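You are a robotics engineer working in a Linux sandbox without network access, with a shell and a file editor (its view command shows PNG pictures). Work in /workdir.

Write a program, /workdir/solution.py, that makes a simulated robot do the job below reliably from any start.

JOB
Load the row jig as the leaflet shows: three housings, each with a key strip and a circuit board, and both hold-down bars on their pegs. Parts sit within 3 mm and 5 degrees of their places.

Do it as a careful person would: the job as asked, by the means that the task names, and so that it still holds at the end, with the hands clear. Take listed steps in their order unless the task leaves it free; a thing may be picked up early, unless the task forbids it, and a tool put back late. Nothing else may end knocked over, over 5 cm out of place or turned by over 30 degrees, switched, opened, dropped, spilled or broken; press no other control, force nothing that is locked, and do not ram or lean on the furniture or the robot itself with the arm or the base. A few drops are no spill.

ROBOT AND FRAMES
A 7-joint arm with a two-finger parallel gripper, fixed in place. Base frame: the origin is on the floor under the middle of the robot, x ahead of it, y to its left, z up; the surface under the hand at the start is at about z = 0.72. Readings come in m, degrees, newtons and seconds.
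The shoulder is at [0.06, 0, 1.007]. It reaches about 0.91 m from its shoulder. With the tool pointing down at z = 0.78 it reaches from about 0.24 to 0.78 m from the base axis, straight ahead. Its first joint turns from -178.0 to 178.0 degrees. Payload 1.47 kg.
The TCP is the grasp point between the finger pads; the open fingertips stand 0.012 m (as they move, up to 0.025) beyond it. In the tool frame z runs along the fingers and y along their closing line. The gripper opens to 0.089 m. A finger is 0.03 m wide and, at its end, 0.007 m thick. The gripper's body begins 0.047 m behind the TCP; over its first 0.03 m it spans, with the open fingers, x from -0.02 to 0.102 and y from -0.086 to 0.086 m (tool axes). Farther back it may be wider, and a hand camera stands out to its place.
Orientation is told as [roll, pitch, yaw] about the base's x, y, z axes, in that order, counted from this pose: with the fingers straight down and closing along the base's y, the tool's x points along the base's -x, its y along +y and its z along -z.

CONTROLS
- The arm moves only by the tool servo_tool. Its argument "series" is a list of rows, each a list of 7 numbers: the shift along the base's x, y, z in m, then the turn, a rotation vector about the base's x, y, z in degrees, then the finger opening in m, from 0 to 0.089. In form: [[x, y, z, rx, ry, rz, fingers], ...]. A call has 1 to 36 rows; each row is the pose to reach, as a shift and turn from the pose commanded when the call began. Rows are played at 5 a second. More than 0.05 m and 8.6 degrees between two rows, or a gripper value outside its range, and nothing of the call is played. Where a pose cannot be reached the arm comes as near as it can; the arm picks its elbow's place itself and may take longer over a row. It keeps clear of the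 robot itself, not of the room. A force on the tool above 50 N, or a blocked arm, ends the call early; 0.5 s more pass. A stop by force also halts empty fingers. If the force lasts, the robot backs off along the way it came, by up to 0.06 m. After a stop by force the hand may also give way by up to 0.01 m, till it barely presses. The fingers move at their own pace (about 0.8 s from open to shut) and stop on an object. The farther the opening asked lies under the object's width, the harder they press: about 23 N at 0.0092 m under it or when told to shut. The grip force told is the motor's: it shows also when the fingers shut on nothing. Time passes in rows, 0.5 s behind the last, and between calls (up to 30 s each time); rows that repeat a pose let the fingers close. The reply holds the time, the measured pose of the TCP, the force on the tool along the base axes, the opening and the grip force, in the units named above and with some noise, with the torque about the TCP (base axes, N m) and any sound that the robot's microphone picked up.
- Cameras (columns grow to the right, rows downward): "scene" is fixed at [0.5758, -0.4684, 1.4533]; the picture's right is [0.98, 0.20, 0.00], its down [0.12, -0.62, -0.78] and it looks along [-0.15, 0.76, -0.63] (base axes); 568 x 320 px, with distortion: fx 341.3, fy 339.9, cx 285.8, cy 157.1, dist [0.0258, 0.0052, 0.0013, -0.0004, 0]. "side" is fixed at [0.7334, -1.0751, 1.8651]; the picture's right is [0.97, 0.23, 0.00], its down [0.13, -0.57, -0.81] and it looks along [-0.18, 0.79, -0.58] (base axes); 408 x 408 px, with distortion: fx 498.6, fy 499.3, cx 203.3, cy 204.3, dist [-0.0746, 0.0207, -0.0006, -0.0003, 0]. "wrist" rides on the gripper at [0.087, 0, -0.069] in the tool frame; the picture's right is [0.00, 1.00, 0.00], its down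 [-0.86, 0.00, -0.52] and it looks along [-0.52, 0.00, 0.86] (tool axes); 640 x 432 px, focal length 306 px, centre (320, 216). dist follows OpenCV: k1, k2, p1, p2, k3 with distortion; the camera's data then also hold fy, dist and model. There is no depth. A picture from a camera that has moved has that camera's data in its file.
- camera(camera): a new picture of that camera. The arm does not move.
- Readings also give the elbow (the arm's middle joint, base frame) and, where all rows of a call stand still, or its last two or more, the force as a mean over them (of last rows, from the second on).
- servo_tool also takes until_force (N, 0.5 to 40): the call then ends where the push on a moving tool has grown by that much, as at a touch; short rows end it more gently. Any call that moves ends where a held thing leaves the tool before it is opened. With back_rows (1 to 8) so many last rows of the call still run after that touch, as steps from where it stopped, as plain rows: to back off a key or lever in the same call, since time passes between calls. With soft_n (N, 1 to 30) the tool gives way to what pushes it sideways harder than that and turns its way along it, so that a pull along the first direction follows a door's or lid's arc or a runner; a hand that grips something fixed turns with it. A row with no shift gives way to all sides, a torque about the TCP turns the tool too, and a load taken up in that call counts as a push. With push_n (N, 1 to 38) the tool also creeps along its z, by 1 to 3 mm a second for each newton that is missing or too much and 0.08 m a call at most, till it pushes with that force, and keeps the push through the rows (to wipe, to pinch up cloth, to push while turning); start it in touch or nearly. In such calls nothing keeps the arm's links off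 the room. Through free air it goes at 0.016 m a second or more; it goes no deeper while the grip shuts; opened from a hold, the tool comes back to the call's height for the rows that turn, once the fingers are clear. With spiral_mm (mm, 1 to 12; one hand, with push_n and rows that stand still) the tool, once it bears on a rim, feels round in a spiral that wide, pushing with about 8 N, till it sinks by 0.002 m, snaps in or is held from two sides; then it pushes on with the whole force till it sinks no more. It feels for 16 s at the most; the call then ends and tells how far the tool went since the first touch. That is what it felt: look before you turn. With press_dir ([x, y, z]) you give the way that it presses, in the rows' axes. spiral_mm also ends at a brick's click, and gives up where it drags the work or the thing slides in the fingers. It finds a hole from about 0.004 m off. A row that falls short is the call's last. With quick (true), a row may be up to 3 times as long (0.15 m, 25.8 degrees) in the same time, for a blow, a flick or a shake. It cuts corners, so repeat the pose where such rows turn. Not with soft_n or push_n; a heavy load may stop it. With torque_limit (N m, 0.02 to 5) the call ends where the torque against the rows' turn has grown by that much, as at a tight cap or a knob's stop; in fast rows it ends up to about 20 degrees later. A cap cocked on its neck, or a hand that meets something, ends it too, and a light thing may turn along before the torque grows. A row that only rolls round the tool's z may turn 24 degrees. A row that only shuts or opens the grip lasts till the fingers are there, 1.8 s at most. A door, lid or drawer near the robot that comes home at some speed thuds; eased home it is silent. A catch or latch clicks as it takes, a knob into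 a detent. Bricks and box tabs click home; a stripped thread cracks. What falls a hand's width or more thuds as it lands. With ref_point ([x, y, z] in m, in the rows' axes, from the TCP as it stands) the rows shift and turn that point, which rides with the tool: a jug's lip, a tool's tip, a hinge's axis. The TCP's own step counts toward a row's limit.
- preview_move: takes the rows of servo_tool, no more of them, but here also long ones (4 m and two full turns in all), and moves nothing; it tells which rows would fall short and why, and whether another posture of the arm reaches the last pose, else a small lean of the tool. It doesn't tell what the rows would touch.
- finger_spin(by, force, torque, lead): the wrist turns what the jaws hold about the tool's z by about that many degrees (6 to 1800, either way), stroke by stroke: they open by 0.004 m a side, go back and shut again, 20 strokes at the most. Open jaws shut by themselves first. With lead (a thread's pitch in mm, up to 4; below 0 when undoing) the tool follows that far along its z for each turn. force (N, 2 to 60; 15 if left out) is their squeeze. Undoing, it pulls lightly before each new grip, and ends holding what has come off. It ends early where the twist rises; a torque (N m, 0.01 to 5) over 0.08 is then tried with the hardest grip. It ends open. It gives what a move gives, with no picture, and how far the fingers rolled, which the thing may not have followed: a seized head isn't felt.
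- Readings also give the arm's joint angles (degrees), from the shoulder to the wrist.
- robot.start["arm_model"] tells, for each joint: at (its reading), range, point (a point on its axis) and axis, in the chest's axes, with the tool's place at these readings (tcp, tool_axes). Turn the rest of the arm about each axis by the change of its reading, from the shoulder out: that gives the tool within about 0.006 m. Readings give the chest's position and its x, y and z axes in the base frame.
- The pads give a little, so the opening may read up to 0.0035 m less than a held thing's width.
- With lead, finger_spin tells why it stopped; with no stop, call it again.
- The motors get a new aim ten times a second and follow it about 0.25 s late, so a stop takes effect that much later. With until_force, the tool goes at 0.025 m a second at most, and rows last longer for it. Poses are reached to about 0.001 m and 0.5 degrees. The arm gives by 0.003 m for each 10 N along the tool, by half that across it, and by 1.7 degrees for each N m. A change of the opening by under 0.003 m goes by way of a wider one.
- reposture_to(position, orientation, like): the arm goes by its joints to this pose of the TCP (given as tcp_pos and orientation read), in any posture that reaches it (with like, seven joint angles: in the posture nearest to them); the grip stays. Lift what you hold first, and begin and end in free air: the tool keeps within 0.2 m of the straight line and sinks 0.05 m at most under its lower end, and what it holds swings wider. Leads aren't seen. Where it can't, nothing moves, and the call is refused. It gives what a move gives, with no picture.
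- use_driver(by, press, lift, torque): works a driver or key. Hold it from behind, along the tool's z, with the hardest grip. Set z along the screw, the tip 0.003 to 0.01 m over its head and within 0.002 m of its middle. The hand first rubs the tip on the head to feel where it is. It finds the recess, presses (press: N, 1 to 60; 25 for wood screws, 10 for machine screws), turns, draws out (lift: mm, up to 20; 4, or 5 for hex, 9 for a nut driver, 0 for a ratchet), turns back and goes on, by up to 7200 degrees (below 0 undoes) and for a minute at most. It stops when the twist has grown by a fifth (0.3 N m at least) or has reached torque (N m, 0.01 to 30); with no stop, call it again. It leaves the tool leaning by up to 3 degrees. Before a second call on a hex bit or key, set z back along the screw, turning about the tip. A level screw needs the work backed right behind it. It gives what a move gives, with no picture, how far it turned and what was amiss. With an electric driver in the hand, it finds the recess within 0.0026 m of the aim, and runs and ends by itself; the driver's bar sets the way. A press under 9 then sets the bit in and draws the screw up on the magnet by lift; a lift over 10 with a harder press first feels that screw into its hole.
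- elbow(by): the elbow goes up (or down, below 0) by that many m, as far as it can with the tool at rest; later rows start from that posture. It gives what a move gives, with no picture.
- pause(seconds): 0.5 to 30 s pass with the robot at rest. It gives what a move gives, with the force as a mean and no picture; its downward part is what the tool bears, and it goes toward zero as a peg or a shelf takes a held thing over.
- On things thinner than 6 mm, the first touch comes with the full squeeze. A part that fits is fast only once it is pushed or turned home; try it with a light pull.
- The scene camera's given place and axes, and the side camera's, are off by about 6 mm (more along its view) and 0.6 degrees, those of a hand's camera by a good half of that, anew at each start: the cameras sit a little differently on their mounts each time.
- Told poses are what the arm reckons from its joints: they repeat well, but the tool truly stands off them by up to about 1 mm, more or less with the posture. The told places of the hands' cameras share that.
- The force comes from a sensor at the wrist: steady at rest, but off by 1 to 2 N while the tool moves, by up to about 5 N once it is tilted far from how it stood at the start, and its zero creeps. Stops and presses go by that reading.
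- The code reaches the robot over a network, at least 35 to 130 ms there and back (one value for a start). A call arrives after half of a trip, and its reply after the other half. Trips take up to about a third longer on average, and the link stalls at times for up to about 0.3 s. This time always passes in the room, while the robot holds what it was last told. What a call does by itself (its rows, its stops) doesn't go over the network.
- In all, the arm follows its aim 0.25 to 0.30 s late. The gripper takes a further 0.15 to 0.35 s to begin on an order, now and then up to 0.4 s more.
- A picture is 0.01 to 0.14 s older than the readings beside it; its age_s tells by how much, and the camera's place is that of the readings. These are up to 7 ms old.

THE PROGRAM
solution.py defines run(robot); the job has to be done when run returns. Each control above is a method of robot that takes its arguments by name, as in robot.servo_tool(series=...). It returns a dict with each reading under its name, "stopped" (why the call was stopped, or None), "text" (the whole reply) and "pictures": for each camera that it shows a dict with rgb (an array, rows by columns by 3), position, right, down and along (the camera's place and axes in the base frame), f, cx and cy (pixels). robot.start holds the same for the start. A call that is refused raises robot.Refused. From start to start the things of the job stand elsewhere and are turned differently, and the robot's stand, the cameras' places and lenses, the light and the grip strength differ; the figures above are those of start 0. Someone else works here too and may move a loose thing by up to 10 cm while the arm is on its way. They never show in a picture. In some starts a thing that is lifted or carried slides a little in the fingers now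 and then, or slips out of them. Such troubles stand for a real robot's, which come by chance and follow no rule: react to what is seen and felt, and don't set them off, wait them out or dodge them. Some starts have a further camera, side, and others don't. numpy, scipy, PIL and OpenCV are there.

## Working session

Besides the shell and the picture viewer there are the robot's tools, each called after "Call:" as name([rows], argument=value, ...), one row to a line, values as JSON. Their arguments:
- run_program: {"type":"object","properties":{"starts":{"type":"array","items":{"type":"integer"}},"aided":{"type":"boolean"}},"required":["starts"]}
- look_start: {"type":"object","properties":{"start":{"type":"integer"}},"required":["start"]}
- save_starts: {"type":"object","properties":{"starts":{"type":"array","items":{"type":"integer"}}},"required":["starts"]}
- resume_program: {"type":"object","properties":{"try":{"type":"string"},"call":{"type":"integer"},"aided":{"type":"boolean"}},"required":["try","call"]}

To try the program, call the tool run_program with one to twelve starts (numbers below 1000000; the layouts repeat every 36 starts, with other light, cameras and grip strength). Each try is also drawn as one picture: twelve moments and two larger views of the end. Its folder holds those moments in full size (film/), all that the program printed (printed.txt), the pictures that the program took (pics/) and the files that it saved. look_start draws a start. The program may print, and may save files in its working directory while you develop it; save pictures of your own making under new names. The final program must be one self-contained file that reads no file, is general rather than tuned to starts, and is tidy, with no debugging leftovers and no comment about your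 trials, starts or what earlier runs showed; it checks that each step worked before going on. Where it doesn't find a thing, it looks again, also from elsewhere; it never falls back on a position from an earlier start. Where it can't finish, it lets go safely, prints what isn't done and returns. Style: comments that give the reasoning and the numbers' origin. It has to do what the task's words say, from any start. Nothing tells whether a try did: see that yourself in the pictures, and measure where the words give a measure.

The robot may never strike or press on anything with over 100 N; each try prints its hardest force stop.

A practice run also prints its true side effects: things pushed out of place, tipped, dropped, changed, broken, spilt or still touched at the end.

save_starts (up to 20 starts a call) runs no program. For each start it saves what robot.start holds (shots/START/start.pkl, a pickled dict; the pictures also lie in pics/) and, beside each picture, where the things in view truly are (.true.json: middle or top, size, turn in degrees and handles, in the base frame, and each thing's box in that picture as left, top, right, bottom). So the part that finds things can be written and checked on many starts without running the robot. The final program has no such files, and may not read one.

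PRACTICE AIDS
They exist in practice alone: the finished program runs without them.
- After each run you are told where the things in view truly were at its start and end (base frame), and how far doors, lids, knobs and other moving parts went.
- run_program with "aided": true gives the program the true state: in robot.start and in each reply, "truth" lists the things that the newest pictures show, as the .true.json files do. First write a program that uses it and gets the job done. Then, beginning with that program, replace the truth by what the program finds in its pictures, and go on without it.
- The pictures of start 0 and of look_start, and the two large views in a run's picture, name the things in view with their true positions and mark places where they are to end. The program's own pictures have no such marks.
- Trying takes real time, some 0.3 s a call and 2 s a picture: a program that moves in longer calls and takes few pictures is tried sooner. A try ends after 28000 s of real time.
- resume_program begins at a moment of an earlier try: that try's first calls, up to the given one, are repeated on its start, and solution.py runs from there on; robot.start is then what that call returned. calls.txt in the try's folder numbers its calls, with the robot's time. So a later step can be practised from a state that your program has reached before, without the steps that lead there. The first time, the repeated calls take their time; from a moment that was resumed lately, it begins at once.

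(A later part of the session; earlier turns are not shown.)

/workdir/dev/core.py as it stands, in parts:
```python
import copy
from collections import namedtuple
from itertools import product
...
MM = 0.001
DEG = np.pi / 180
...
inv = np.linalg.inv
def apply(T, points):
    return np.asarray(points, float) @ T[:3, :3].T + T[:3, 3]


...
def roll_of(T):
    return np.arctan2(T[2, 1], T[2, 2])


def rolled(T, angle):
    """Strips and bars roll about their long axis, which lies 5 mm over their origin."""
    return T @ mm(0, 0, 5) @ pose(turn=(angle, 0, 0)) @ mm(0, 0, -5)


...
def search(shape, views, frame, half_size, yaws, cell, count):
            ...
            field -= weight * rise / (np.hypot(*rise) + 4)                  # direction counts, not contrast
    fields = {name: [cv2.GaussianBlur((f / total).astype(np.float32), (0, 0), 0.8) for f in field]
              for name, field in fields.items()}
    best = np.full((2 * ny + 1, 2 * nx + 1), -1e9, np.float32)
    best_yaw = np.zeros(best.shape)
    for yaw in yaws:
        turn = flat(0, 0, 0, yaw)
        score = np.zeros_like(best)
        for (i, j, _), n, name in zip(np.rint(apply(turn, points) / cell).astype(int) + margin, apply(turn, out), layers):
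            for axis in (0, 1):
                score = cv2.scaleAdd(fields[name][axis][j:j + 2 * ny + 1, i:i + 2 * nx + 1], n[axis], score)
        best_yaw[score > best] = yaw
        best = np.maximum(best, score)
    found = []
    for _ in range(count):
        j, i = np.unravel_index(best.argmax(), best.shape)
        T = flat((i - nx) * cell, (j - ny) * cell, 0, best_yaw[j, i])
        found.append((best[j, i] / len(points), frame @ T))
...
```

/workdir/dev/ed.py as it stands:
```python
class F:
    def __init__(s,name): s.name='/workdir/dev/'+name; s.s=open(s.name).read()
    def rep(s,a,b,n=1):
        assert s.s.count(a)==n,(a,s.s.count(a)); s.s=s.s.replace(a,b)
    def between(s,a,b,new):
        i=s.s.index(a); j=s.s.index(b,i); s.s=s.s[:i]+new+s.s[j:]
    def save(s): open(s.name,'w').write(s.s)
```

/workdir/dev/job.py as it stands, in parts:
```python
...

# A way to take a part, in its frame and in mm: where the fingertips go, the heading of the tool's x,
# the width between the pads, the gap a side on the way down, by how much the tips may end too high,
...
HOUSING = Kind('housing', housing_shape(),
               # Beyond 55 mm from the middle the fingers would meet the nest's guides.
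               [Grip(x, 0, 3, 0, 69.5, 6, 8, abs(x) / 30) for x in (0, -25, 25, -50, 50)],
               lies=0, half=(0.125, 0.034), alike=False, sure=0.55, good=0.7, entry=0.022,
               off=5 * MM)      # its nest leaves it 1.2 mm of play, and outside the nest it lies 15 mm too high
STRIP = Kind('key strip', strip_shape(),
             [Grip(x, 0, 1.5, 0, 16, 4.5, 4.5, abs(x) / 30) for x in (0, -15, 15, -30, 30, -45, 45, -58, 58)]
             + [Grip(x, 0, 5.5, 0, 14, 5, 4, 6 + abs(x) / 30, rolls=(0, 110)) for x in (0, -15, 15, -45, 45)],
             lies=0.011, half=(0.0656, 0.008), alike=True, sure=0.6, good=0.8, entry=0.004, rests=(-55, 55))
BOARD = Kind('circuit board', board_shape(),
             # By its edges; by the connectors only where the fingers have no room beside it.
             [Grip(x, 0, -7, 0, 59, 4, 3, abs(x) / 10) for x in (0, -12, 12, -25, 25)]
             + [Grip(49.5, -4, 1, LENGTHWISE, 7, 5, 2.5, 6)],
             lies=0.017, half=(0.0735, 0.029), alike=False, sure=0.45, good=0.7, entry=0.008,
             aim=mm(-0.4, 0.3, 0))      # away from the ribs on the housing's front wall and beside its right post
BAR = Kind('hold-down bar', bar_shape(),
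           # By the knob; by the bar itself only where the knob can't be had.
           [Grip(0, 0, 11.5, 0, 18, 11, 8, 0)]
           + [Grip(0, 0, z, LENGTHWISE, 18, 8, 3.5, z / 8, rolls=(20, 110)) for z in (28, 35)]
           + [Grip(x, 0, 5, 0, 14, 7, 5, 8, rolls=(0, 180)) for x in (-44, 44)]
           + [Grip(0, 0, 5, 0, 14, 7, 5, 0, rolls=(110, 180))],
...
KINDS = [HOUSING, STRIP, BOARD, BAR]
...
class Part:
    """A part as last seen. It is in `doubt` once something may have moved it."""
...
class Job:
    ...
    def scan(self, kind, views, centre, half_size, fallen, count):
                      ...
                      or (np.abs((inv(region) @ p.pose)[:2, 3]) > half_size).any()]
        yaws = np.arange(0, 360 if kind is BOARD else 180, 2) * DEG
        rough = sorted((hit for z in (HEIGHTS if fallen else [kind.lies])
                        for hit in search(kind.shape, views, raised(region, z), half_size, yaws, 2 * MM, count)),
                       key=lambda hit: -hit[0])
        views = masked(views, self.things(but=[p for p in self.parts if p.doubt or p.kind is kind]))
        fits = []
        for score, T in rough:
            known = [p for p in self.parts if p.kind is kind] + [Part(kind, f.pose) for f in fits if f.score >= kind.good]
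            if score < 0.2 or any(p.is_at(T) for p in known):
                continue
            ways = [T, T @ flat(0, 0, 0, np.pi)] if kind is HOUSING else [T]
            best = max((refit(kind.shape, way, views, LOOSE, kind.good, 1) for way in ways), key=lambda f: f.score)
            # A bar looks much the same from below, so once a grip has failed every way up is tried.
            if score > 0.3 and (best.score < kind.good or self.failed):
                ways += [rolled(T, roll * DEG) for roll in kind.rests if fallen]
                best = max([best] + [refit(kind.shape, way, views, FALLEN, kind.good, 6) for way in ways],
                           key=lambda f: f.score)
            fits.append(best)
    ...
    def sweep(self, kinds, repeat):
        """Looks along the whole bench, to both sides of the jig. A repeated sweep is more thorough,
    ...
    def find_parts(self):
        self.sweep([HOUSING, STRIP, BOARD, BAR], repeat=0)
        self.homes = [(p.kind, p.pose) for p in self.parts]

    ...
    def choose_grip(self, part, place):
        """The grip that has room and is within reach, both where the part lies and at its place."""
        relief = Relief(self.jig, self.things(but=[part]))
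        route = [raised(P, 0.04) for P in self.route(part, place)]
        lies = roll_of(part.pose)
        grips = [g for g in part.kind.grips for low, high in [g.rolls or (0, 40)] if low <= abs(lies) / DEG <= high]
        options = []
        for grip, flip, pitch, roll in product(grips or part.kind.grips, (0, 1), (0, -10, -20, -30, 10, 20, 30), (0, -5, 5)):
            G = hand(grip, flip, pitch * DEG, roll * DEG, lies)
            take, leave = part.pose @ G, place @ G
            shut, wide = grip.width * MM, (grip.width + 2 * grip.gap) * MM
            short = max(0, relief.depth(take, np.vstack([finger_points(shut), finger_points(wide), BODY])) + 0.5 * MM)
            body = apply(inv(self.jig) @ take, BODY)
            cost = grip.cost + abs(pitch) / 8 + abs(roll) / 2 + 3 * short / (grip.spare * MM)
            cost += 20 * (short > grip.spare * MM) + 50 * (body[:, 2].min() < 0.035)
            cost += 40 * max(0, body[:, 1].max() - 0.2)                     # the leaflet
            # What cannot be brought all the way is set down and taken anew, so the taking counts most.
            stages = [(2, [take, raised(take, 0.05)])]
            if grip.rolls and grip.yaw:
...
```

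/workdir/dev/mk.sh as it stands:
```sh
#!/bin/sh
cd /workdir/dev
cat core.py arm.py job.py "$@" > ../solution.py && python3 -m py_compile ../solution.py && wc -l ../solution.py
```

```bash
cd /workdir/dev; python3 - <<'E'
from ed import F
f=F('core.py')
f.rep('import copy\n','''"""Loads the row jig: three housings, a key strip and a circuit board in each, then both hold-down bars.

There is no depth camera, so every thing is found and measured by laying a model of its edges onto pictures
from the hand camera. The models' dimensions are those of the jig and the parts; where they stand is always
taken from the pictures. A part is measured where it lies, again in the fingers together with its place,
and once more after it is let go. Only then does the next step begin; a part that was moved, slid, fell or
did not seat is looked for and taken anew.

Lengths are in m and angles in radians, except in the tables, which say so.
"""
import copy
''')
f.rep('''        for (i, j, _), n, name in zip(np.rint(apply(turn, points) / cell).astype(int) + margin, apply(turn, out), layers):
''','''        cells = np.rint(apply(turn, points) / cell).astype(int) + margin
        for (i, j, _), n, name in zip(cells, apply(turn, out), layers):
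''')
f.save()
f=F('job.py')
f.rep('''            known = [p for p in self.parts if p.kind is kind] + [Part(kind, f.pose) for f in fits if f.score >= kind.good]
''','''            known = [p for p in self.parts if p.kind is kind]
            known += [Part(kind, f.pose) for f in fits if f.score >= kind.good]
''')
f.rep('''        options = []
        for grip, flip, pitch, roll in product(grips or part.kind.grips, (0, 1), (0, -10, -20, -30, 10, 20, 30), (0, -5, 5)):
''','''        options = []
        # Leaning along the pads adds reach; leaning a little across them makes room for one finger.
        pitches, rolls = (0, -10, -20, -30, 10, 20, 30), (0, -5, 5)
        for grip, flip, pitch, roll in product(grips or part.kind.grips, (0, 1), pitches, rolls):
''')
f.rep("self.sweep([HOUSING, STRIP, BOARD, BAR], repeat=0)","self.sweep(KINDS, repeat=0)")
f.rep("# A way to take a part, in its frame and in mm:","# A way to take a part, in its frame and in mm:")
f.save()
E
./mk.sh trace.py
```

```text
1421 ../solution.py
```

Call:
run_program(starts=[82,84,85,86,87,88,104,105,106,107])

```text
start 82: the program ran to its end; ended at 545 s after 404 calls; force stops 0; side effects: none; picture: runs/048_start82/film.png
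truly, at the start (base frame, m): control panel housing middle [0.044, 0.516, 0.735], turned -47.0 degrees; rubber key strip middle [0.595, 0.28, 0.735], turned -42.0 degrees; display circuit board middle [0.452, 0.123, 0.738], turned -44.0 degrees; control panel housing middle [0.13, 0.613, 0.735], turned -44.0 degrees; rubber key strip middle [0.62, 0.303, 0.735], turned -43.0 degrees; display circuit board middle [0.505, 0.181, 0.738], turned -42.0 degrees; control panel housing middle [0.321, 0.756, 0.735], turned 56.0 degrees; rubber key strip middle [0.644, 0.326, 0.735], turned -42.0 degrees; display circuit board middle [0.558, 0.238, 0.738], turned -43.0 degrees; hold-down bar middle [0.617, 0.133, 0.735], turned -45.0 degrees; hold-down bar middle [0.69, 0.049, 0.735], turned -58.0 degrees; foam parts rest middle [0.539, 0.216, 0.727], turned -43.0 degrees
truly, at the end (base frame, m): control panel housing middle [0.292, 0.335, 0.745], turned -45.0 degrees; rubber key strip middle [0.307, 0.35, 0.737], turned -45.0 degrees; display circuit board middle [0.416, 0.461, 0.747], turned -45.0 degrees; control panel housing middle [0.354, 0.396, 0.745], turned -45.0 degrees; rubber key strip middle [0.369, 0.41, 0.737], turned -44.0 degrees; display circuit board middle [0.293, 0.337, 0.747], turned -45.0 degrees; control panel housing middle [0.416, 0.459, 0.745], turned -45.0 degrees; rubber key strip middle [0.431, 0.474, 0.737], turned -45.0 degrees; display circuit board middle [0.355, 0.398, 0.747], turned -45.0 degrees; hold-down bar middle [0.288, 0.462, 0.765], turned -45.0 degrees; hold-down bar middle [0.42, 0.33, 0.765], turned -45.0 degrees; leaflet middle [0.572, 0.601, 0.853], turned -45.0 degrees; foam parts rest middle [0.539, 0.216, 0.727],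 turned -43.0 degrees
truly, parts that move: mailer left inner wall turns from 90 (shut) to 0 (open) degrees: 0 at the start, 0 to 0 on the way, 0 at the end; mailer left wall top turns from 90 (shut) to 0 (open) degrees: 0 at the start, 0 to 0 on the way, 0 at the end
['[404] PRINT The jig is loaded.\n']

start 84: the program ran to its end; ended at 623 s after 431 calls; force stops 0; side effects: none; picture: runs/048_start84/film.png
truly, at the start (base frame, m): control panel housing middle [0.011, 0.52, 0.735], turned -48.0 degrees; rubber key strip middle [0.568, 0.248, 0.735], turned -43.0 degrees; display circuit board middle [0.422, 0.093, 0.738], turned -45.0 degrees; control panel housing middle [0.102, 0.581, 0.735], turned -44.0 degrees; rubber key strip middle [0.593, 0.27, 0.735], turned -44.0 degrees; display circuit board middle [0.476, 0.15, 0.738], turned -42.0 degrees; control panel housing middle [0.165, 0.688, 0.735], turned -45.0 degrees; rubber key strip middle [0.617, 0.293, 0.735], turned -43.0 degrees; display circuit board middle [0.53, 0.206, 0.738], turned -44.0 degrees; hold-down bar middle [0.621, 0.077, 0.735], turned -46.0 degrees; hold-down bar middle [0.649, 0.031, 0.735], turned 139.0 degrees; foam parts rest middle [0.511, 0.185, 0.727], turned -44.0 degrees
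truly, at the end (base frame, m): control panel housing middle [0.318, 0.361, 0.745], turned -45.0 degrees; rubber key strip middle [0.272, 0.314, 0.737], turned -45.0 degrees; display circuit board middle [0.256, 0.301, 0.747], turned -45.0 degrees; control panel housing middle [0.257, 0.299, 0.745], turned -45.0 degrees; rubber key strip middle [0.333, 0.376, 0.737], turned -45.0 degrees; display circuit board middle [0.382, 0.425, 0.747], turned -44.0 degrees; control panel housing middle [0.382, 0.423, 0.745], turned -45.0 degrees; rubber key strip middle [0.397, 0.438, 0.737], turned -45.0 degrees; display circuit board middle [0.318, 0.364, 0.747], turned -45.0 degrees; hold-down bar middle [0.251, 0.427, 0.765], turned -45.0 degrees; hold-down bar middle [0.384, 0.295, 0.765], turned 135.0 degrees; leaflet middle [0.463, 0.631, 0.853], turned -43.0 degrees; foam parts rest middle [0.511, 0.185, 0.727], turned -44.0 degrees
truly, parts that move: mailer left inner wall turns from 90 (shut) to 0 (open) degrees: 0 at the start, 0 to 0 on the way, 0 at the end
['[431] PRINT The jig is loaded.\n']

start 85: the program ran to its end; ended at 625 s after 467 calls; force stops 0; side effects: none; picture: runs/048_start85/film.png
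truly, at the start (base frame, m): control panel housing middle [0.048, 0.445, 0.735], turned -41.0 degrees; rubber key strip middle [0.596, 0.203, 0.735], turned -47.0 degrees; display circuit board middle [0.439, 0.059, 0.738], turned -49.0 degrees; control panel housing middle [0.12, 0.553, 0.735], turned -43.0 degrees; rubber key strip middle [0.622, 0.224, 0.735], turned -48.0 degrees; display circuit board middle [0.497, 0.112, 0.738], turned -46.0 degrees; control panel housing middle [0.221, 0.641, 0.735], turned -47.0 degrees; rubber key strip middle [0.648, 0.246, 0.735], turned -47.0 degrees; display circuit board middle [0.555, 0.165, 0.738], turned -48.0 degrees; hold-down bar middle [0.683, -0.047, 0.735], turned -30.0 degrees; hold-down bar middle [0.641, 0.058, 0.735], turned -54.0 degrees; leaflet middle [0.585, 0.515, 0.853], turned -45.0 degrees
truly, at the end (base frame, m): control panel housing middle [0.293, 0.263, 0.745], turned -45.0 degrees; rubber key strip middle [0.308, 0.278, 0.737], turned -45.0 degrees; display circuit board middle [0.294, 0.264, 0.747], turned -44.0 degrees; control panel housing middle [0.355, 0.326, 0.745], turned -45.0 degrees; rubber key strip middle [0.37, 0.34, 0.737], turned -45.0 degrees; display circuit board middle [0.418, 0.389, 0.747], turned -44.0 degrees; control panel housing middle [0.417, 0.388, 0.745], turned -45.0 degrees; rubber key strip middle [0.432, 0.403, 0.737], turned -45.0 degrees; display circuit board middle [0.354, 0.328, 0.747], turned -44.0 degrees; hold-down bar middle [0.42, 0.259, 0.765], turned -45.0 degrees; hold-down bar middle [0.287, 0.392, 0.765], turned -45.0 degrees; leaflet middle [0.585, 0.515, 0.853], turned -45.0 degrees; foam parts rest middle [0.534, 0.145, 0.727], turned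 -48.0 degrees
truly, parts that move: mailer left inner wall turns from 90 (shut) to 0 (open) degrees: 0 at the start, 0 to 0 on the way, 0 at the end; mailer left wall top turns from 90 (shut) to 0 (open) degrees: 0 at the start, 0 to 0 on the way, 0 at the end
['[467] PRINT The jig is loaded.\n']

start 86: the program ran to its end; ended at 511 s after 365 calls; force stops 0; side effects: none; picture: runs/048_start86/film.png
truly, at the start (base frame, m): control panel housing middle [0.334, 0.406, 0.735], turned -92.0 degrees; rubber key strip middle [0.512, -0.183, 0.735], turned -84.0 degrees; display circuit board middle [0.301, -0.205, 0.738], turned -85.0 degrees; control panel housing middle [0.445, 0.403, 0.735], turned -92.0 degrees; rubber key strip middle [0.546, -0.182, 0.735], turned -85.0 degrees; display circuit board middle [0.379, -0.197, 0.738], turned -83.0 degrees; control panel housing middle [0.558, 0.39, 0.735], turned -91.0 degrees; rubber key strip middle [0.579, -0.181, 0.735], turned -84.0 degrees; display circuit board middle [0.456, -0.19, 0.738], turned -85.0 degrees; hold-down bar middle [0.409, -0.447, 0.735], turned 84.0 degrees; hold-down bar middle [0.468, -0.339, 0.735], turned -94.0 degrees; foam parts rest middle [0.428, -0.194, 0.727], turned -84.0 degrees
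truly, at the end (base frame, m): control panel housing middle [0.342, 0.079, 0.745], turned -90.0 degrees; rubber key strip middle [0.363, 0.079, 0.737], turned -90.0 degrees; display circuit board middle [0.522, 0.081, 0.747], turned -89.0 degrees; control panel housing middle [0.431, 0.079, 0.745], turned -90.0 degrees; rubber key strip middle [0.451, 0.079, 0.737], turned -90.0 degrees; display circuit board middle [0.344, 0.079, 0.747], turned -90.0 degrees; control panel housing middle [0.519, 0.08, 0.745], turned -90.0 degrees; rubber key strip middle [0.54, 0.08, 0.737], turned -90.0 degrees; display circuit board middle [0.432, 0.079, 0.747], turned -89.0 degrees; hold-down bar middle [0.429, -0.014, 0.765], turned 90.0 degrees; hold-down bar middle [0.43, 0.173, 0.765], turned -90.0 degrees; leaflet middle [0.724, 0.085, 0.853], turned -90.0 degrees; foam parts rest middle [0.428, -0.194, 0.727], turned -84.0 degrees
truly, parts that move: mailer left inner wall turns from 90 (shut) to 0 (open) degrees: 0 at the start, 0 to 0 on the way, 0 at the end; mailer left wall top turns from 90 (shut) to 0 (open) degrees: 0 at the start, 0 to 0 on the way, 0 at the end
['[365] PRINT The jig is loaded.\n']

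start 87: the program ran to its end; ended at 922 s after 632 calls; force stops 0; side effects: none; picture: runs/048_start87/film.png
truly, at the start (base frame, m): control panel housing middle [0.044, 0.481, 0.735], turned 143.0 degrees; rubber key strip middle [0.597, 0.199, 0.735], turned -47.0 degrees; display circuit board middle [0.44, 0.056, 0.738], turned -49.0 degrees; control panel housing middle [0.13, 0.547, 0.735], turned -47.0 degrees; rubber key strip middle [0.624, 0.22, 0.735], turned -48.0 degrees; display circuit board middle [0.498, 0.108, 0.738], turned -47.0 degrees; control panel housing middle [0.306, 0.705, 0.735], turned 42.0 degrees; rubber key strip middle [0.65, 0.241, 0.735], turned -48.0 degrees; display circuit board middle [0.556, 0.16, 0.738], turned -49.0 degrees; hold-down bar middle [0.648, 0.085, 0.735], turned -44.0 degrees; hold-down bar middle [0.735, -0.026, 0.735], turned 131.0 degrees; leaflet middle [0.565, 0.536, 0.853], turned -45.0 degrees
truly, at the end (base frame, m): control panel housing middle [0.353, 0.326, 0.745], turned -45.0 degrees; rubber key strip middle [0.306, 0.278, 0.737], turned -45.0 degrees; display circuit board middle [0.293, 0.264, 0.747], turned -44.0 degrees; control panel housing middle [0.292, 0.263, 0.745], turned -45.0 degrees; rubber key strip middle [0.368, 0.341, 0.737], turned -45.0 degrees; display circuit board middle [0.415, 0.39, 0.747], turned -44.0 degrees; control panel housing middle [0.416, 0.388, 0.745], turned -45.0 degrees; rubber key strip middle [0.431, 0.404, 0.737], turned -44.0 degrees; display circuit board middle [0.353, 0.327, 0.747], turned -45.0 degrees; hold-down bar middle [0.288, 0.392, 0.765], turned -45.0 degrees; hold-down bar middle [0.42, 0.259, 0.765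], turned 135.0 degrees; leaflet middle [0.565, 0.536, 0.853], turned -45.0 degrees; foam parts rest middle [0.536, 0.14, 0.727], turned -48.0 degrees
truly, parts that move: mailer left inner wall turns from 90 (shut) to 0 (open) degrees: 0 at the start, 0 to 0 on the way, 0 at the end; mailer left wall top turns from 90 (shut) to 0 (open) degrees: 0 at the start, 0 to 0 on the way, 0 at the end; mailer left outer wall turns from 90 (shut) to 0 (open) degrees: 0 at the start, 0 to 0 on the way, 0 at the end
['[632] PRINT The jig is loaded.\n']

start 88: the program ran to its end; ended at 602 s after 448 calls; force stops 0; side effects: none; picture: runs/048_start88/film.png
truly, at the start (base frame, m): control panel housing middle [0.01, 0.509, 0.735], turned -35.0 degrees; rubber key strip middle [0.569, 0.244, 0.735], turned -44.0 degrees; display circuit board middle [0.42, 0.093, 0.738], turned -46.0 degrees; control panel housing middle [0.115, 0.585, 0.735], turned -46.0 degrees; rubber key strip middle [0.594, 0.266, 0.735], turned -46.0 degrees; display circuit board middle [0.475, 0.148, 0.738], turned -44.0 degrees; control panel housing middle [0.168, 0.682, 0.735], turned -42.0 degrees; rubber key strip middle [0.619, 0.288, 0.735], turned -45.0 degrees; display circuit board middle [0.53, 0.203, 0.738], turned -46.0 degrees; hold-down bar middle [0.58, 0.095, 0.735], turned -46.0 degrees; hold-down bar middle [0.648, -0.006, 0.735], turned 162.0 degrees; foam parts rest middle [0.511, 0.182, 0.727], turned -45.0 degrees
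truly, at the end (base frame, m): control panel housing middle [0.319, 0.361, 0.745], turned -45.0 degrees; rubber key strip middle [0.271, 0.315, 0.737], turned -45.0 degrees; display circuit board middle [0.257, 0.302, 0.747], turned -45.0 degrees; control panel housing middle [0.256, 0.3, 0.745], turned -45.0 degrees; rubber key strip middle [0.334, 0.376, 0.737], turned -45.0 degrees; display circuit board middle [0.382, 0.426, 0.747], turned -45.0 degrees; control panel housing middle [0.381, 0.424, 0.745], turned -45.0 degrees; rubber key strip middle [0.396, 0.439, 0.737], turned -45.0 degrees; display circuit board middle [0.319, 0.364, 0.747], turned -44.0 degrees; hold-down bar middle [0.252, 0.426, 0.765], turned -45.0 degrees; hold-down bar middle [0.384, 0.294, 0.765], turned 135.0 degrees; leaflet middle [0.501, 0.598, 0.853], turned -45.0 degrees; foam parts rest middle [0.511, 0.182, 0.727], turned -45.0 degrees
truly, parts that move: mailer left inner wall turns from 90 (shut) to 0 (open) degrees: 0 at the start, 0 to 0 on the way, 0 at the end; mailer left outer wall turns from 90 (shut) to 0 (open) degrees: 0 at the start, 0 to 0 on the way, 0 at the end; mailer left wall top turns from 90 (shut) to 0 (open) degrees: 0 at the start, 0 to 0 on the way, 0 at the end
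['[448] PRINT The jig is loaded.\n']

start 104: the program ran to its end; ended at 509 s after 363 calls; force stops 0; side effects: none; picture: runs/048_start104/film.png
truly, at the start (base frame, m): control panel housing middle [0.162, 0.479, 0.735], turned -29.0 degrees; rubber key strip middle [0.711, 0.244, 0.735], turned -44.0 degrees; display circuit board middle [0.561, 0.093, 0.738], turned -46.0 degrees; control panel housing middle [0.241, 0.588, 0.735], turned -49.0 degrees; rubber key strip middle [0.736, 0.266, 0.735], turned -46.0 degrees; display circuit board middle [0.616, 0.148, 0.738], turned -44.0 degrees; control panel housing middle [0.315, 0.656, 0.735], turned -44.0 degrees; rubber key strip middle [0.761, 0.288, 0.735], turned -45.0 degrees; display circuit board middle [0.672, 0.203, 0.738], turned -46.0 degrees; hold-down bar middle [0.741, 0.116, 0.735], turned -45.0 degrees; hold-down bar middle [0.777, 0.056, 0.735], turned -51.0 degrees; foam parts rest middle [0.652, 0.182, 0.727], turned -45.0 degrees
truly, at the end (base frame, m): control panel housing middle [0.397, 0.299, 0.745], turned -45.0 degrees; rubber key strip middle [0.412, 0.313, 0.737], turned -45.0 degrees; display circuit board middle [0.398, 0.299, 0.747], turned -45.0 degrees; control panel housing middle [0.46, 0.361, 0.745], turned -45.0 degrees; rubber key strip middle [0.474, 0.377, 0.737], turned -45.0 degrees; display circuit board middle [0.523, 0.425, 0.747], turned -45.0 degrees; control panel housing middle [0.523, 0.423, 0.745], turned -45.0 degrees; rubber key strip middle [0.538, 0.438, 0.737], turned -45.0 degrees; display circuit board middle [0.46, 0.363, 0.747], turned -45.0 degrees; hold-down bar middle [0.393, 0.426, 0.765], turned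 -45.0 degrees; hold-down bar middle [0.526, 0.294, 0.765], turned -45.0 degrees; leaflet middle [0.617, 0.584, 0.853], turned -43.0 degrees; foam parts rest middle [0.652, 0.182, 0.727], turned -45.0 degrees
truly, parts that move: mailer left inner wall turns from 90 (shut) to 0 (open) degrees: 0 at the start, 0 to 0 on the way, 0 at the end
['[363] PRINT The jig is loaded.\n']

start 105: the program ran to its end; ended at 692 s after 440 calls; force stops 0; side effects: none; picture: runs/048_start105/film.png
truly, at the start (base frame, m): control panel housing middle [0.111, 0.445, 0.735], turned 148.0 degrees; rubber key strip middle [0.667, 0.203, 0.735], turned -45.0 degrees; display circuit board middle [0.515, 0.054, 0.738], turned -47.0 degrees; control panel housing middle [0.183, 0.547, 0.735], turned -46.0 degrees; rubber key strip middle [0.692, 0.225, 0.735], turned -46.0 degrees; display circuit board middle [0.571, 0.109, 0.738], turned -45.0 degrees; control panel housing middle [0.284, 0.627, 0.735], turned -44.0 degrees; rubber key strip middle [0.718, 0.246, 0.735], turned -46.0 degrees; display circuit board middle [0.627, 0.163, 0.738], turned -47.0 degrees; hold-down bar middle [0.682, 0.049, 0.735], turned -47.0 degrees; hold-down bar middle [0.741, -0.002, 0.735], turned -54.0 degrees
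truly, at the end (base frame, m): control panel housing middle [0.363, 0.262, 0.745], turned -45.0 degrees; rubber key strip middle [0.377, 0.278, 0.737], turned -45.0 degrees; display circuit board middle [0.363, 0.265, 0.747], turned -45.0 degrees; control panel housing middle [0.426, 0.326, 0.745], turned -45.0 degrees; rubber key strip middle [0.44, 0.341, 0.737], turned -45.0 degrees; display circuit board middle [0.489, 0.388, 0.747], turned -44.0 degrees; control panel housing middle [0.488, 0.388, 0.745], turned -45.0 degrees; rubber key strip middle [0.502, 0.403, 0.737], turned -44.0 degrees; display circuit board middle [0.426, 0.326, 0.747], turned -45.0 degrees; hold-down bar middle [0.359, 0.391, 0.765], turned -45.0 degrees; hold-down bar middle [0.49, 0.259, 0.765], turned -45.0 degrees; leaflet middle [0.61, 0.552, 0.853], turned -44.0 degrees; foam parts rest middle [0.607, 0.142, 0.727], turned -46.0 degrees
truly, parts that move: mailer left inner wall turns from 90 (shut) to 0 (open) degrees: 0 at the start, 0 to 0 on the way, 0 at the end; mailer left wall top turns from 90 (shut) to 0 (open) degrees: 0 at the start, 0 to 0 on the way, 0 at the end
['[440] PRINT The jig is loaded.\n']

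start 106: the program ran to its end; ended at 667 s after 495 calls; force stops 0; side effects: none; picture: runs/048_start106/film.png
truly, at the start (base frame, m): control panel housing middle [0.014, 0.572, 0.735], turned -36.0 degrees; rubber key strip middle [0.569, 0.315, 0.735], turned -44.0 degrees; display circuit board middle [0.42, 0.164, 0.738], turned -46.0 degrees; control panel housing middle [0.101, 0.655, 0.735], turned -49.0 degrees; rubber key strip middle [0.594, 0.337, 0.735], turned -46.0 degrees; display circuit board middle [0.475, 0.219, 0.738], turned -44.0 degrees; control panel housing middle [0.177, 0.75, 0.735], turned -39.0 degrees; rubber key strip middle [0.62, 0.359, 0.735], turned -45.0 degrees; display circuit board middle [0.53, 0.274, 0.738], turned -46.0 degrees; hold-down bar middle [0.59, 0.141, 0.735], turned -45.0 degrees; hold-down bar middle [0.705, 0.068, 0.735], turned -53.0 degrees; foam parts rest middle [0.511, 0.253, 0.727], turned -45.0 degrees
truly, at the end (base frame, m): control panel housing middle [0.257, 0.37, 0.745], turned -45.0 degrees; rubber key strip middle [0.272, 0.385, 0.737], turned -45.0 degrees; display circuit board middle [0.257, 0.372, 0.747], turned -45.0 degrees; control panel housing middle [0.319, 0.432, 0.745], turned -45.0 degrees; rubber key strip middle [0.334, 0.447, 0.737], turned -45.0 degrees; display circuit board middle [0.383, 0.497, 0.747], turned -45.0 degrees; control panel housing middle [0.382, 0.494, 0.745], turned -45.0 degrees; rubber key strip middle [0.396, 0.51, 0.737], turned -46.0 degrees; display circuit board middle [0.319, 0.435, 0.747], turned -46.0 degrees; hold-down bar middle [0.252, 0.498, 0.765], turned -45.0 degrees; hold-down bar middle [0.384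, 0.365, 0.765], turned -45.0 degrees; leaflet middle [0.532, 0.627, 0.853], turned -45.0 degrees; foam parts rest middle [0.511, 0.253, 0.727], turned -45.0 degrees
truly, parts that move: mailer left inner wall turns from 90 (shut) to 0 (open) degrees: 0 at the start, 0 to 0 on the way, 0 at the end; mailer left wall top turns from 90 (shut) to 0 (open) degrees: 0 at the start, 0 to 0 on the way, 0 at the end
['[495] PRINT The jig is loaded.\n']

start 107: the program ran to its end; ended at 631 s after 461 calls; force stops 0; side effects: none; picture: runs/048_start107/film.png
truly, at the start (base frame, m): control panel housing middle [0.048, 0.485, 0.735], turned -44.0 degrees; rubber key strip middle [0.606, 0.188, 0.735], turned -41.0 degrees; display circuit board middle [0.466, 0.028, 0.738], turned -42.0 degrees; control panel housing middle [0.129, 0.55, 0.735], turned -46.0 degrees; rubber key strip middle [0.629, 0.212, 0.735], turned -42.0 degrees; display circuit board middle [0.518, 0.086, 0.738], turned -40.0 degrees; control panel housing middle [0.187, 0.638, 0.735], turned -46.0 degrees; rubber key strip middle [0.653, 0.236, 0.735], turned -41.0 degrees; display circuit board middle [0.569, 0.145, 0.738], turned -42.0 degrees; hold-down bar middle [0.689, -0.03, 0.735], turned 145.0 degrees; hold-down bar middle [0.66, 0.04, 0.735], turned -44.0 degrees; leaflet middle [0.56, 0.537, 0.853], turned -45.0 degrees
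truly, at the end (base frame, m): control panel housing middle [0.292, 0.263, 0.745], turned -45.0 degrees; rubber key strip middle [0.308, 0.278, 0.737], turned -45.0 degrees; display circuit board middle [0.418, 0.391, 0.747], turned -45.0 degrees; control panel housing middle [0.355, 0.326, 0.745], turned -45.0 degrees; rubber key strip middle [0.369, 0.341, 0.737], turned -44.0 degrees; display circuit board middle [0.293, 0.264, 0.747], turned -45.0 degrees; control panel housing middle [0.417, 0.388, 0.745], turned -45.0 degrees; rubber key strip middle [0.432, 0.403, 0.737], turned -45.0 degrees; display circuit board middle [0.355, 0.328, 0.747], turned -45.0 degrees; hold-down bar middle [0.42, 0.259, 0.765], turned 135.0 degrees; hold-down bar middle [0.288, 0.391, 0.765], turned -45.0 degrees; leaflet middle [0.56, 0.537, 0.853], turned -45.0 degrees; foam parts rest middle [0.551, 0.123, 0.727], turned -41.0 degrees
truly, parts that move: mailer left inner wall turns from 90 (shut) to 0 (open) degrees: 0 at the start, 0 to 0 on the way, 0 at the end; mailer left wall top turns from 90 (shut) to 0 (open) degrees: 0 at the start, 0 to 0 on the way, 0 at the end
['[461] PRINT The jig is loaded.\n']
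```

```bash
cd /workdir/dev; python3 drops.py 048 all
```

```text
== 048_start104 0 falls; [363] PRINT The jig is loaded. [363] end t 509.0 cpu 25
== 048_start105 2 falls; [440] PRINT The jig is loaded. [440] end t 692.1 cpu 64
   27 front housing (no fall) N
   376 right hold-down bar (419.8 -6.2 7.3 -84.0 -0.2 82.9) T
== 048_start106 0 falls; [495] PRINT The jig is loaded. [495] end t 666.7 cpu 24
== 048_start107 0 falls; [461] PRINT The jig is loaded. [461] end t 630.8 cpu 24
== 048_start82 0 falls; [404] PRINT The jig is loaded. [404] end t 544.6 cpu 24
== 048_start84 0 falls; [431] PRINT The jig is loaded. [431] end t 622.7 cpu 26
== 048_start85 0 falls; [467] PRINT The jig is loaded. [467] end t 625.0 cpu 26
== 048_start86 2 falls; [365] PRINT The jig is loaded. [365] end t 510.8 cpu 23
== 048_start87 5 falls; [632] PRINT The jig is loaded. [632] end t 922.0 cpu 81
   60 middle housing (no fall) L
   412 back circuit board (-2.1 83.8 28.4 -3.7 -0.4 -0.1) L
   581 right hold-down bar (no fall) C
   618 right hold-down bar (no fall) X
== 048_start88 0 falls; [448] PRINT The jig is loaded. [448] end t 602.1 cpu 26
```

```bash
cd /workdir/dev; L=../runs/048_start87/log.txt; awk -F'[][]' '$2>=570' $L | cut -c1-175 | grep -v "elbow" | head -40; echo; awk -F'[][]' '$2>=395 && $2<=480' $L | cut -c1-150 | grep -v "elbow\|recheck\|  fit\|inspect" | head -40
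```

```text
[574]       fit 0.93 seen 2.46 (-93.4 -0.3 30.3 -0.3 0.1 89.9) d 0.5 -0.1 -0.9 -0.3 0.1 -0.1
[574]   inspect  
[574] DONE left hold-down bar 0.5 -0.1 -0.9 -0.3 0.1 -0.1
[574] FILL right hold-down bar t 828.0
[574]   grip (506.2 -75.6 24.6 -172.8 -0.4 86.1) (0, 0, 5)  (110, 180) 0.0 -2.5 -14.8 -172.7 0.0 -180.0 short 0.0 stretch 0.812
[577]       fit 0.72 seen 0.81 (510.1 -76.5 24.0 -172.8 -0.4 86.1) d -0.6 4.1 0.1 0.0 -0.0 -0.0
[581] PRINT right hold-down bar: the fingers did not close on it
[581] FILL right hold-down bar t 841.2
[581]   recheck hold-down bar (510.1 -76.5 24.0 -172.8 -0.4 86.1)
[589]       fit 0.75 seen 2.64 (511.4 -66.3 10.4 -177.3 -0.2 85.9) d 10.1 2.3 13.5 -4.5 -0.1 0.2
[589]   scan hold-down bar cpu 15.4 ['(518.0 125.5 46.0 -158.1 0.2 85.8)', '(517.7 20.5 0.5 -0.6 -0.1 85.9)']
[589]   inspect  
[589]   grip (517.7 20.5 0.5 -0.6 -0.1 85.9) (0, 0, 11.5)   0.0 0.0 36.5 0.0 -0.0 180.0 short 8.0 stretch 0.919
[591]       fit 0.95 seen 0.50 (517.7 19.1 0.6 -0.6 -0.1 86.0) d -1.3 -0.1 0.1 0.0 0.1 0.1
[596]     watch True (518.5 19.0 20.5 -0.4 0.1 85.9) slide -0.1 -0.1 0.1 -0.1 -0.0 0.0 g 0.0175 J3,7 [6.6, -40.0]
[598]     watch True (92.8 -1.9 63.9 -0.2 0.3 90.1) slide -0.0 -0.0 0.1 0.0 -0.0 -0.0 g 0.0175 J3,7 [20.9, -5.9]
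[601]     watch True (93.0 -1.4 58.2 0.2 0.0 90.1) slide -0.0 0.0 0.0 0.1 0.0 0.0 g 0.0175 J3,7 [20.8, -6.2]
[602]     STOP stopped in row 8: the force on the tool changed by as much as was aske F [0.2, -0.1, -1.9] g 0.0175 J [15.4, 10.6, 20.2, 134.4, -6.4, 35.6, -4.1]
[603]     watch True (93.3 -1.8 42.4 -0.1 -0.0 89.8) slide 0.0 0.0 0.0 0.0 0.1 0.1 g 0.0175 J3,7 [20.2, -4.1]
[603]   put True -1.0 0.2 11.2 -0.1 -0.0 -0.2
[606] FILL right hold-down bar t 891.6
[606]   recheck hold-down bar (93.5 -0.8 31.2 0.0 0.0 90.0)
[612]       fit 0.89 seen 2.45 (93.3 -0.6 30.2 -0.2 -0.1 90.0) d 0.2 0.2 -1.0 -0.2 -0.1 0.0
[612]   inspect  
[612] DONE right hold-down bar 0.2 0.2 -1.0 -0.2 -0.1 0.0
[618]   inspect ho-88.9:0.75/1.3 ho-0.5:0.69/1.5 ho88.8:0.51/1.9 bo-86.9:0.81/2.8 bo0.4:0.78/3.0 ba-0.5:0.86/2.0 ba-0.8:0.93/1.9 LOST
[618] FILL back housing t 905.7
[618]   recheck housing (-1.2 89.1 10.3 2.9 -0.1 0.2)
[625]       fit 0.71 seen 1.38 (-1.2 87.1 10.1 -0.0 0.0 0.3) d -0.0 -2.0 -0.1 -2.9 0.1 0.1
[625]   inspect  
[625] DONE back housing -1.2 -0.9 -0.1 -0.0 0.0 0.3
[625] FILL back circuit board t 913.7
[625]   recheck circuit board (-2.5 88.8 25.4 0.3 -0.3 0.6)
[631]       fit 0.80 seen 2.97 (-2.8 87.8 26.4 0.1 -0.3 0.7) d -0.3 -1.0 1.1 -0.2 -0.0 0.1
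[631]   inspect ho87.1:0.70/1.4 
[631] DONE back circuit board -1.7 -0.6 0.2 0.1 -0.3 0.5
[632] PRINT The jig is loaded.
[632] end t 922.0 cpu 81

[400] DONE middle circuit board -0.6 -0.5 0.0 -0.0 0.0 0.2
[400] FILL back circuit board t 579.5
[400]   grip (255.1 -51.6 16.9 -0.0 -1.1 -1.5) (0, 0, -7)   0.0 0.0 14.0 0.0 -0.0 180.0 short 0.0 stretch 0.575
[407]     watch True (255.6 -51.9 37.2 -0.2 0.0 -1.3) slide 1.9 0.0 0.3 -0.2 1.1 -0.0 g 0.0592 J3,7 [-1.1, 61.5]
[409]     watch True (0.1 89.0 49.7 1.4 2.4 -0.0) slide 0.5 -0.2 -5.1 1.5 2.5 0.2 g 0.0592 J3,7 [4.8, 96.8]
[411]     watch True (-1.6 90.5 44.5 0.2 -0.5 -0.1) slide 0.1 -0.0 -0.1 0.2 -0.2 -0.0 g 0.0592 J3,7 [3.4, 100.0]
[412]     STOP stopped in row 5: the held thing left the tool; the commanded pose is  F [0.2, 0.0, 0.1] g 0.0464 J [45.2, 28.5, 3.8, 112.0, -6.9, 41.8
[412] PRINT back circuit board: it slipped out of the fingers
[412] FILL back circuit board t 598.9
[419]   grip (-2.1 83.8 28.4 -3.7 -0.4 -0.1) (49.5, -4, 1) L  49.5 -4.0 25.7 0.0 -0.0 -90.0 short 0.0 stretch 0.709
[426]     watch True (-3.2 84.0 50.5 -3.6 0.1 0.2) slide 0.2 0.2 1.1 0.1 0.5 0.0 g 0.0068 J3,7 [13.4, 3.5]
[428]     watch True (-0.9 87.8 33.5 0.3 -0.3 0.2) slide 0.0 -0.0 -0.1 0.1 -0.1 0.1 g 0.0068 J3,7 [12.8, 4.3]
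[437]     watch True (-2.2 89.3 34.6 -0.0 -0.0 0.2) slide 0.1 -0.0 -0.1 -0.0 -0.1 0.0 g 0.0068 J3,7 [13.0, 4.1]
[438]     STOP stopped in row 6: the force on the tool changed by as much as was aske F [-0.1, 0.0, -0.1] g 0.0072 J [29.9, 27.5, 12.9, 115.6, -10.0, 
[439]     watch True (-2.9 90.2 29.8 0.6 1.3 0.5) slide -0.4 0.1 1.7 0.3 1.2 0.3 g 0.0072 J3,7 [12.9, 4.2]
[447]     watch True (-2.4 89.6 34.2 -0.1 -0.1 0.4) slide 0.0 0.1 -0.2 -0.0 -0.1 -0.1 g 0.0072 J3,7 [12.3, 5.6]
[448]     STOP stopped in row 4: the force on the tool changed by as much as was aske F [-0.1, 0.0, -0.2] g 0.0072 J [30.9, 27.4, 12.2, 115.0, -11.2, 
[449]     watch True (-1.9 89.3 31.3 -0.2 -0.1 0.5) slide -0.0 -0.1 0.2 -0.1 0.0 0.1 g 0.0072 J3,7 [12.2, 5.6]
[452]     watch True (-1.9 89.2 34.1 -0.1 -0.1 0.5) slide -0.0 0.0 -0.1 0.0 -0.1 0.1 g 0.0072 J3,7 [12.3, 5.5]
[453]     STOP stopped in row 3: the force on the tool changed by as much as was aske F [-0.1, -0.1, -0.8] g 0.0072 J [30.9, 27.4, 12.2, 115.1, -11.2,
[454]     watch True (-1.9 89.1 30.9 -0.1 -0.2 0.4) slide 0.1 0.1 -0.1 0.1 -0.1 -0.1 g 0.0072 J3,7 [12.2, 5.6]
[459]     watch True (-2.2 88.5 34.4 0.1 0.3 -0.1) slide 0.1 0.0 -0.1 0.1 -0.1 -0.0 g 0.0072 J3,7 [12.7, 5.2]
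[460]     STOP stopped in row 3: the force on the tool changed by as much as was aske F [0.5, -0.3, -0.6] g 0.0072 J [30.7, 27.3, 12.4, 115.3, -10.9, 
[461]     watch True (-2.3 88.6 30.9 0.0 -0.0 0.2) slide -0.0 -0.0 0.1 -0.0 -0.0 0.0 g 0.0072 J3,7 [12.4, 5.5]
[474]     watch True (-1.9 87.8 34.2 -0.0 -0.2 -0.1) slide 0.1 0.1 -0.2 0.1 -0.2 -0.1 g 0.0072 J3,7 [12.5, 5.4]
[474]   put False -0.9 -0.3 8.0 -0.0 -0.2 -0.2
[474]   LAY ASIDE
[476]     STOP stopped in row 11: the force on the tool changed by as much as was ask F [-0.3, 0.1, -0.2] g 0.0072 J [9.5, 31.3, 4.6, 109.6, -7.3, 41.
[479] FILL back circuit board t 675.5
```

```bash
cd /workdir/dev; grep -n -A5 "def is_at" job_v3.py; grep -n "is_at" job_v3.py job.py; grep -n "scan hold" ../runs/048_start87/log.txt | cut -c1-220
```

```text
62:    def is_at(self, T):
63-        """Whether a part of this kind at T would have to be this very one."""
64-        D = inv(self.pose) @ T
65-        return abs(D[0, 3]) < 1.5 * self.kind.half[0] and abs(D[1, 3]) < 7 * MM and abs(D[2, 3]) < 10 * MM
66-
67-    def corners(self):
job_v3.py:62:    def is_at(self, T):
job_v3.py:204:            if score < 0.2 or any(p.is_at(T) for p in known):
job_v3.py:215:                    and not any(p.kind is kind and p.is_at(f.pose) for p in self.parts)):
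job.py:72:    def is_at(self, T):
job.py:228:            if score < 0.2 or any(p.is_at(T) for p in known):
job.py:242:                    and not any(p.kind is kind and p.is_at(f.pose) for p in self.parts)):
8:[24]   scan hold-down bar cpu 1.6 ['(377.5 38.0 -0.5 1.7 -0.1 91.0)', '(517.3 21.2 0.3 -0.2 -0.1 86.0)']
225:[530]   scan hold-down bar cpu 9.0 ['(374.8 37.2 0.5 -0.4 -0.1 90.8)', '(517.5 20.6 0.6 -0.3 -0.1 85.9)', '(518.0 125.5 46.0 -158.1 0.2 85.8)']
236:[548]   scan hold-down bar cpu 8.9 ['(517.5 20.6 0.6 -0.3 -0.1 85.9)', '(518.0 125.5 46.0 -158.1 0.2 85.8)', '(372.1 33.1 0.6 0.5 0.1 90.4)', '(506.2 -75.6 24.6 -172.8 -0.4 86.1)']
261:[589]   scan hold-down bar cpu 15.4 ['(518.0 125.5 46.0 -158.1 0.2 85.8)', '(517.7 20.5 0.5 -0.6 -0.1 85.9)']
```

```bash
cd /workdir/dev; python3 - <<'E'
from ed import F
f=F('job.py')
f.between('''        """Whether a part of this kind at T would''','''    def corners''','''        """Whether a part of this kind at T would have to be this very one. Long edges also fit when they are
        shifted along themselves, or along the line of sight."""
        D = inv(rolled(self.pose, -roll_of(self.pose))) @ rolled(T, -roll_of(T))
        along, across, above = np.abs(D[:3, 3])
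        return abs(D[1, 0]) < np.sin(12 * DEG) and along < 1.5 * self.kind.half[0] and across < 7 * MM + 0.3 * above

''')
f.save()
E
./mk.sh trace.py; cp job.py job_v5.py; cp core.py core_v5.py
```

```text
1423 ../solution.py
```

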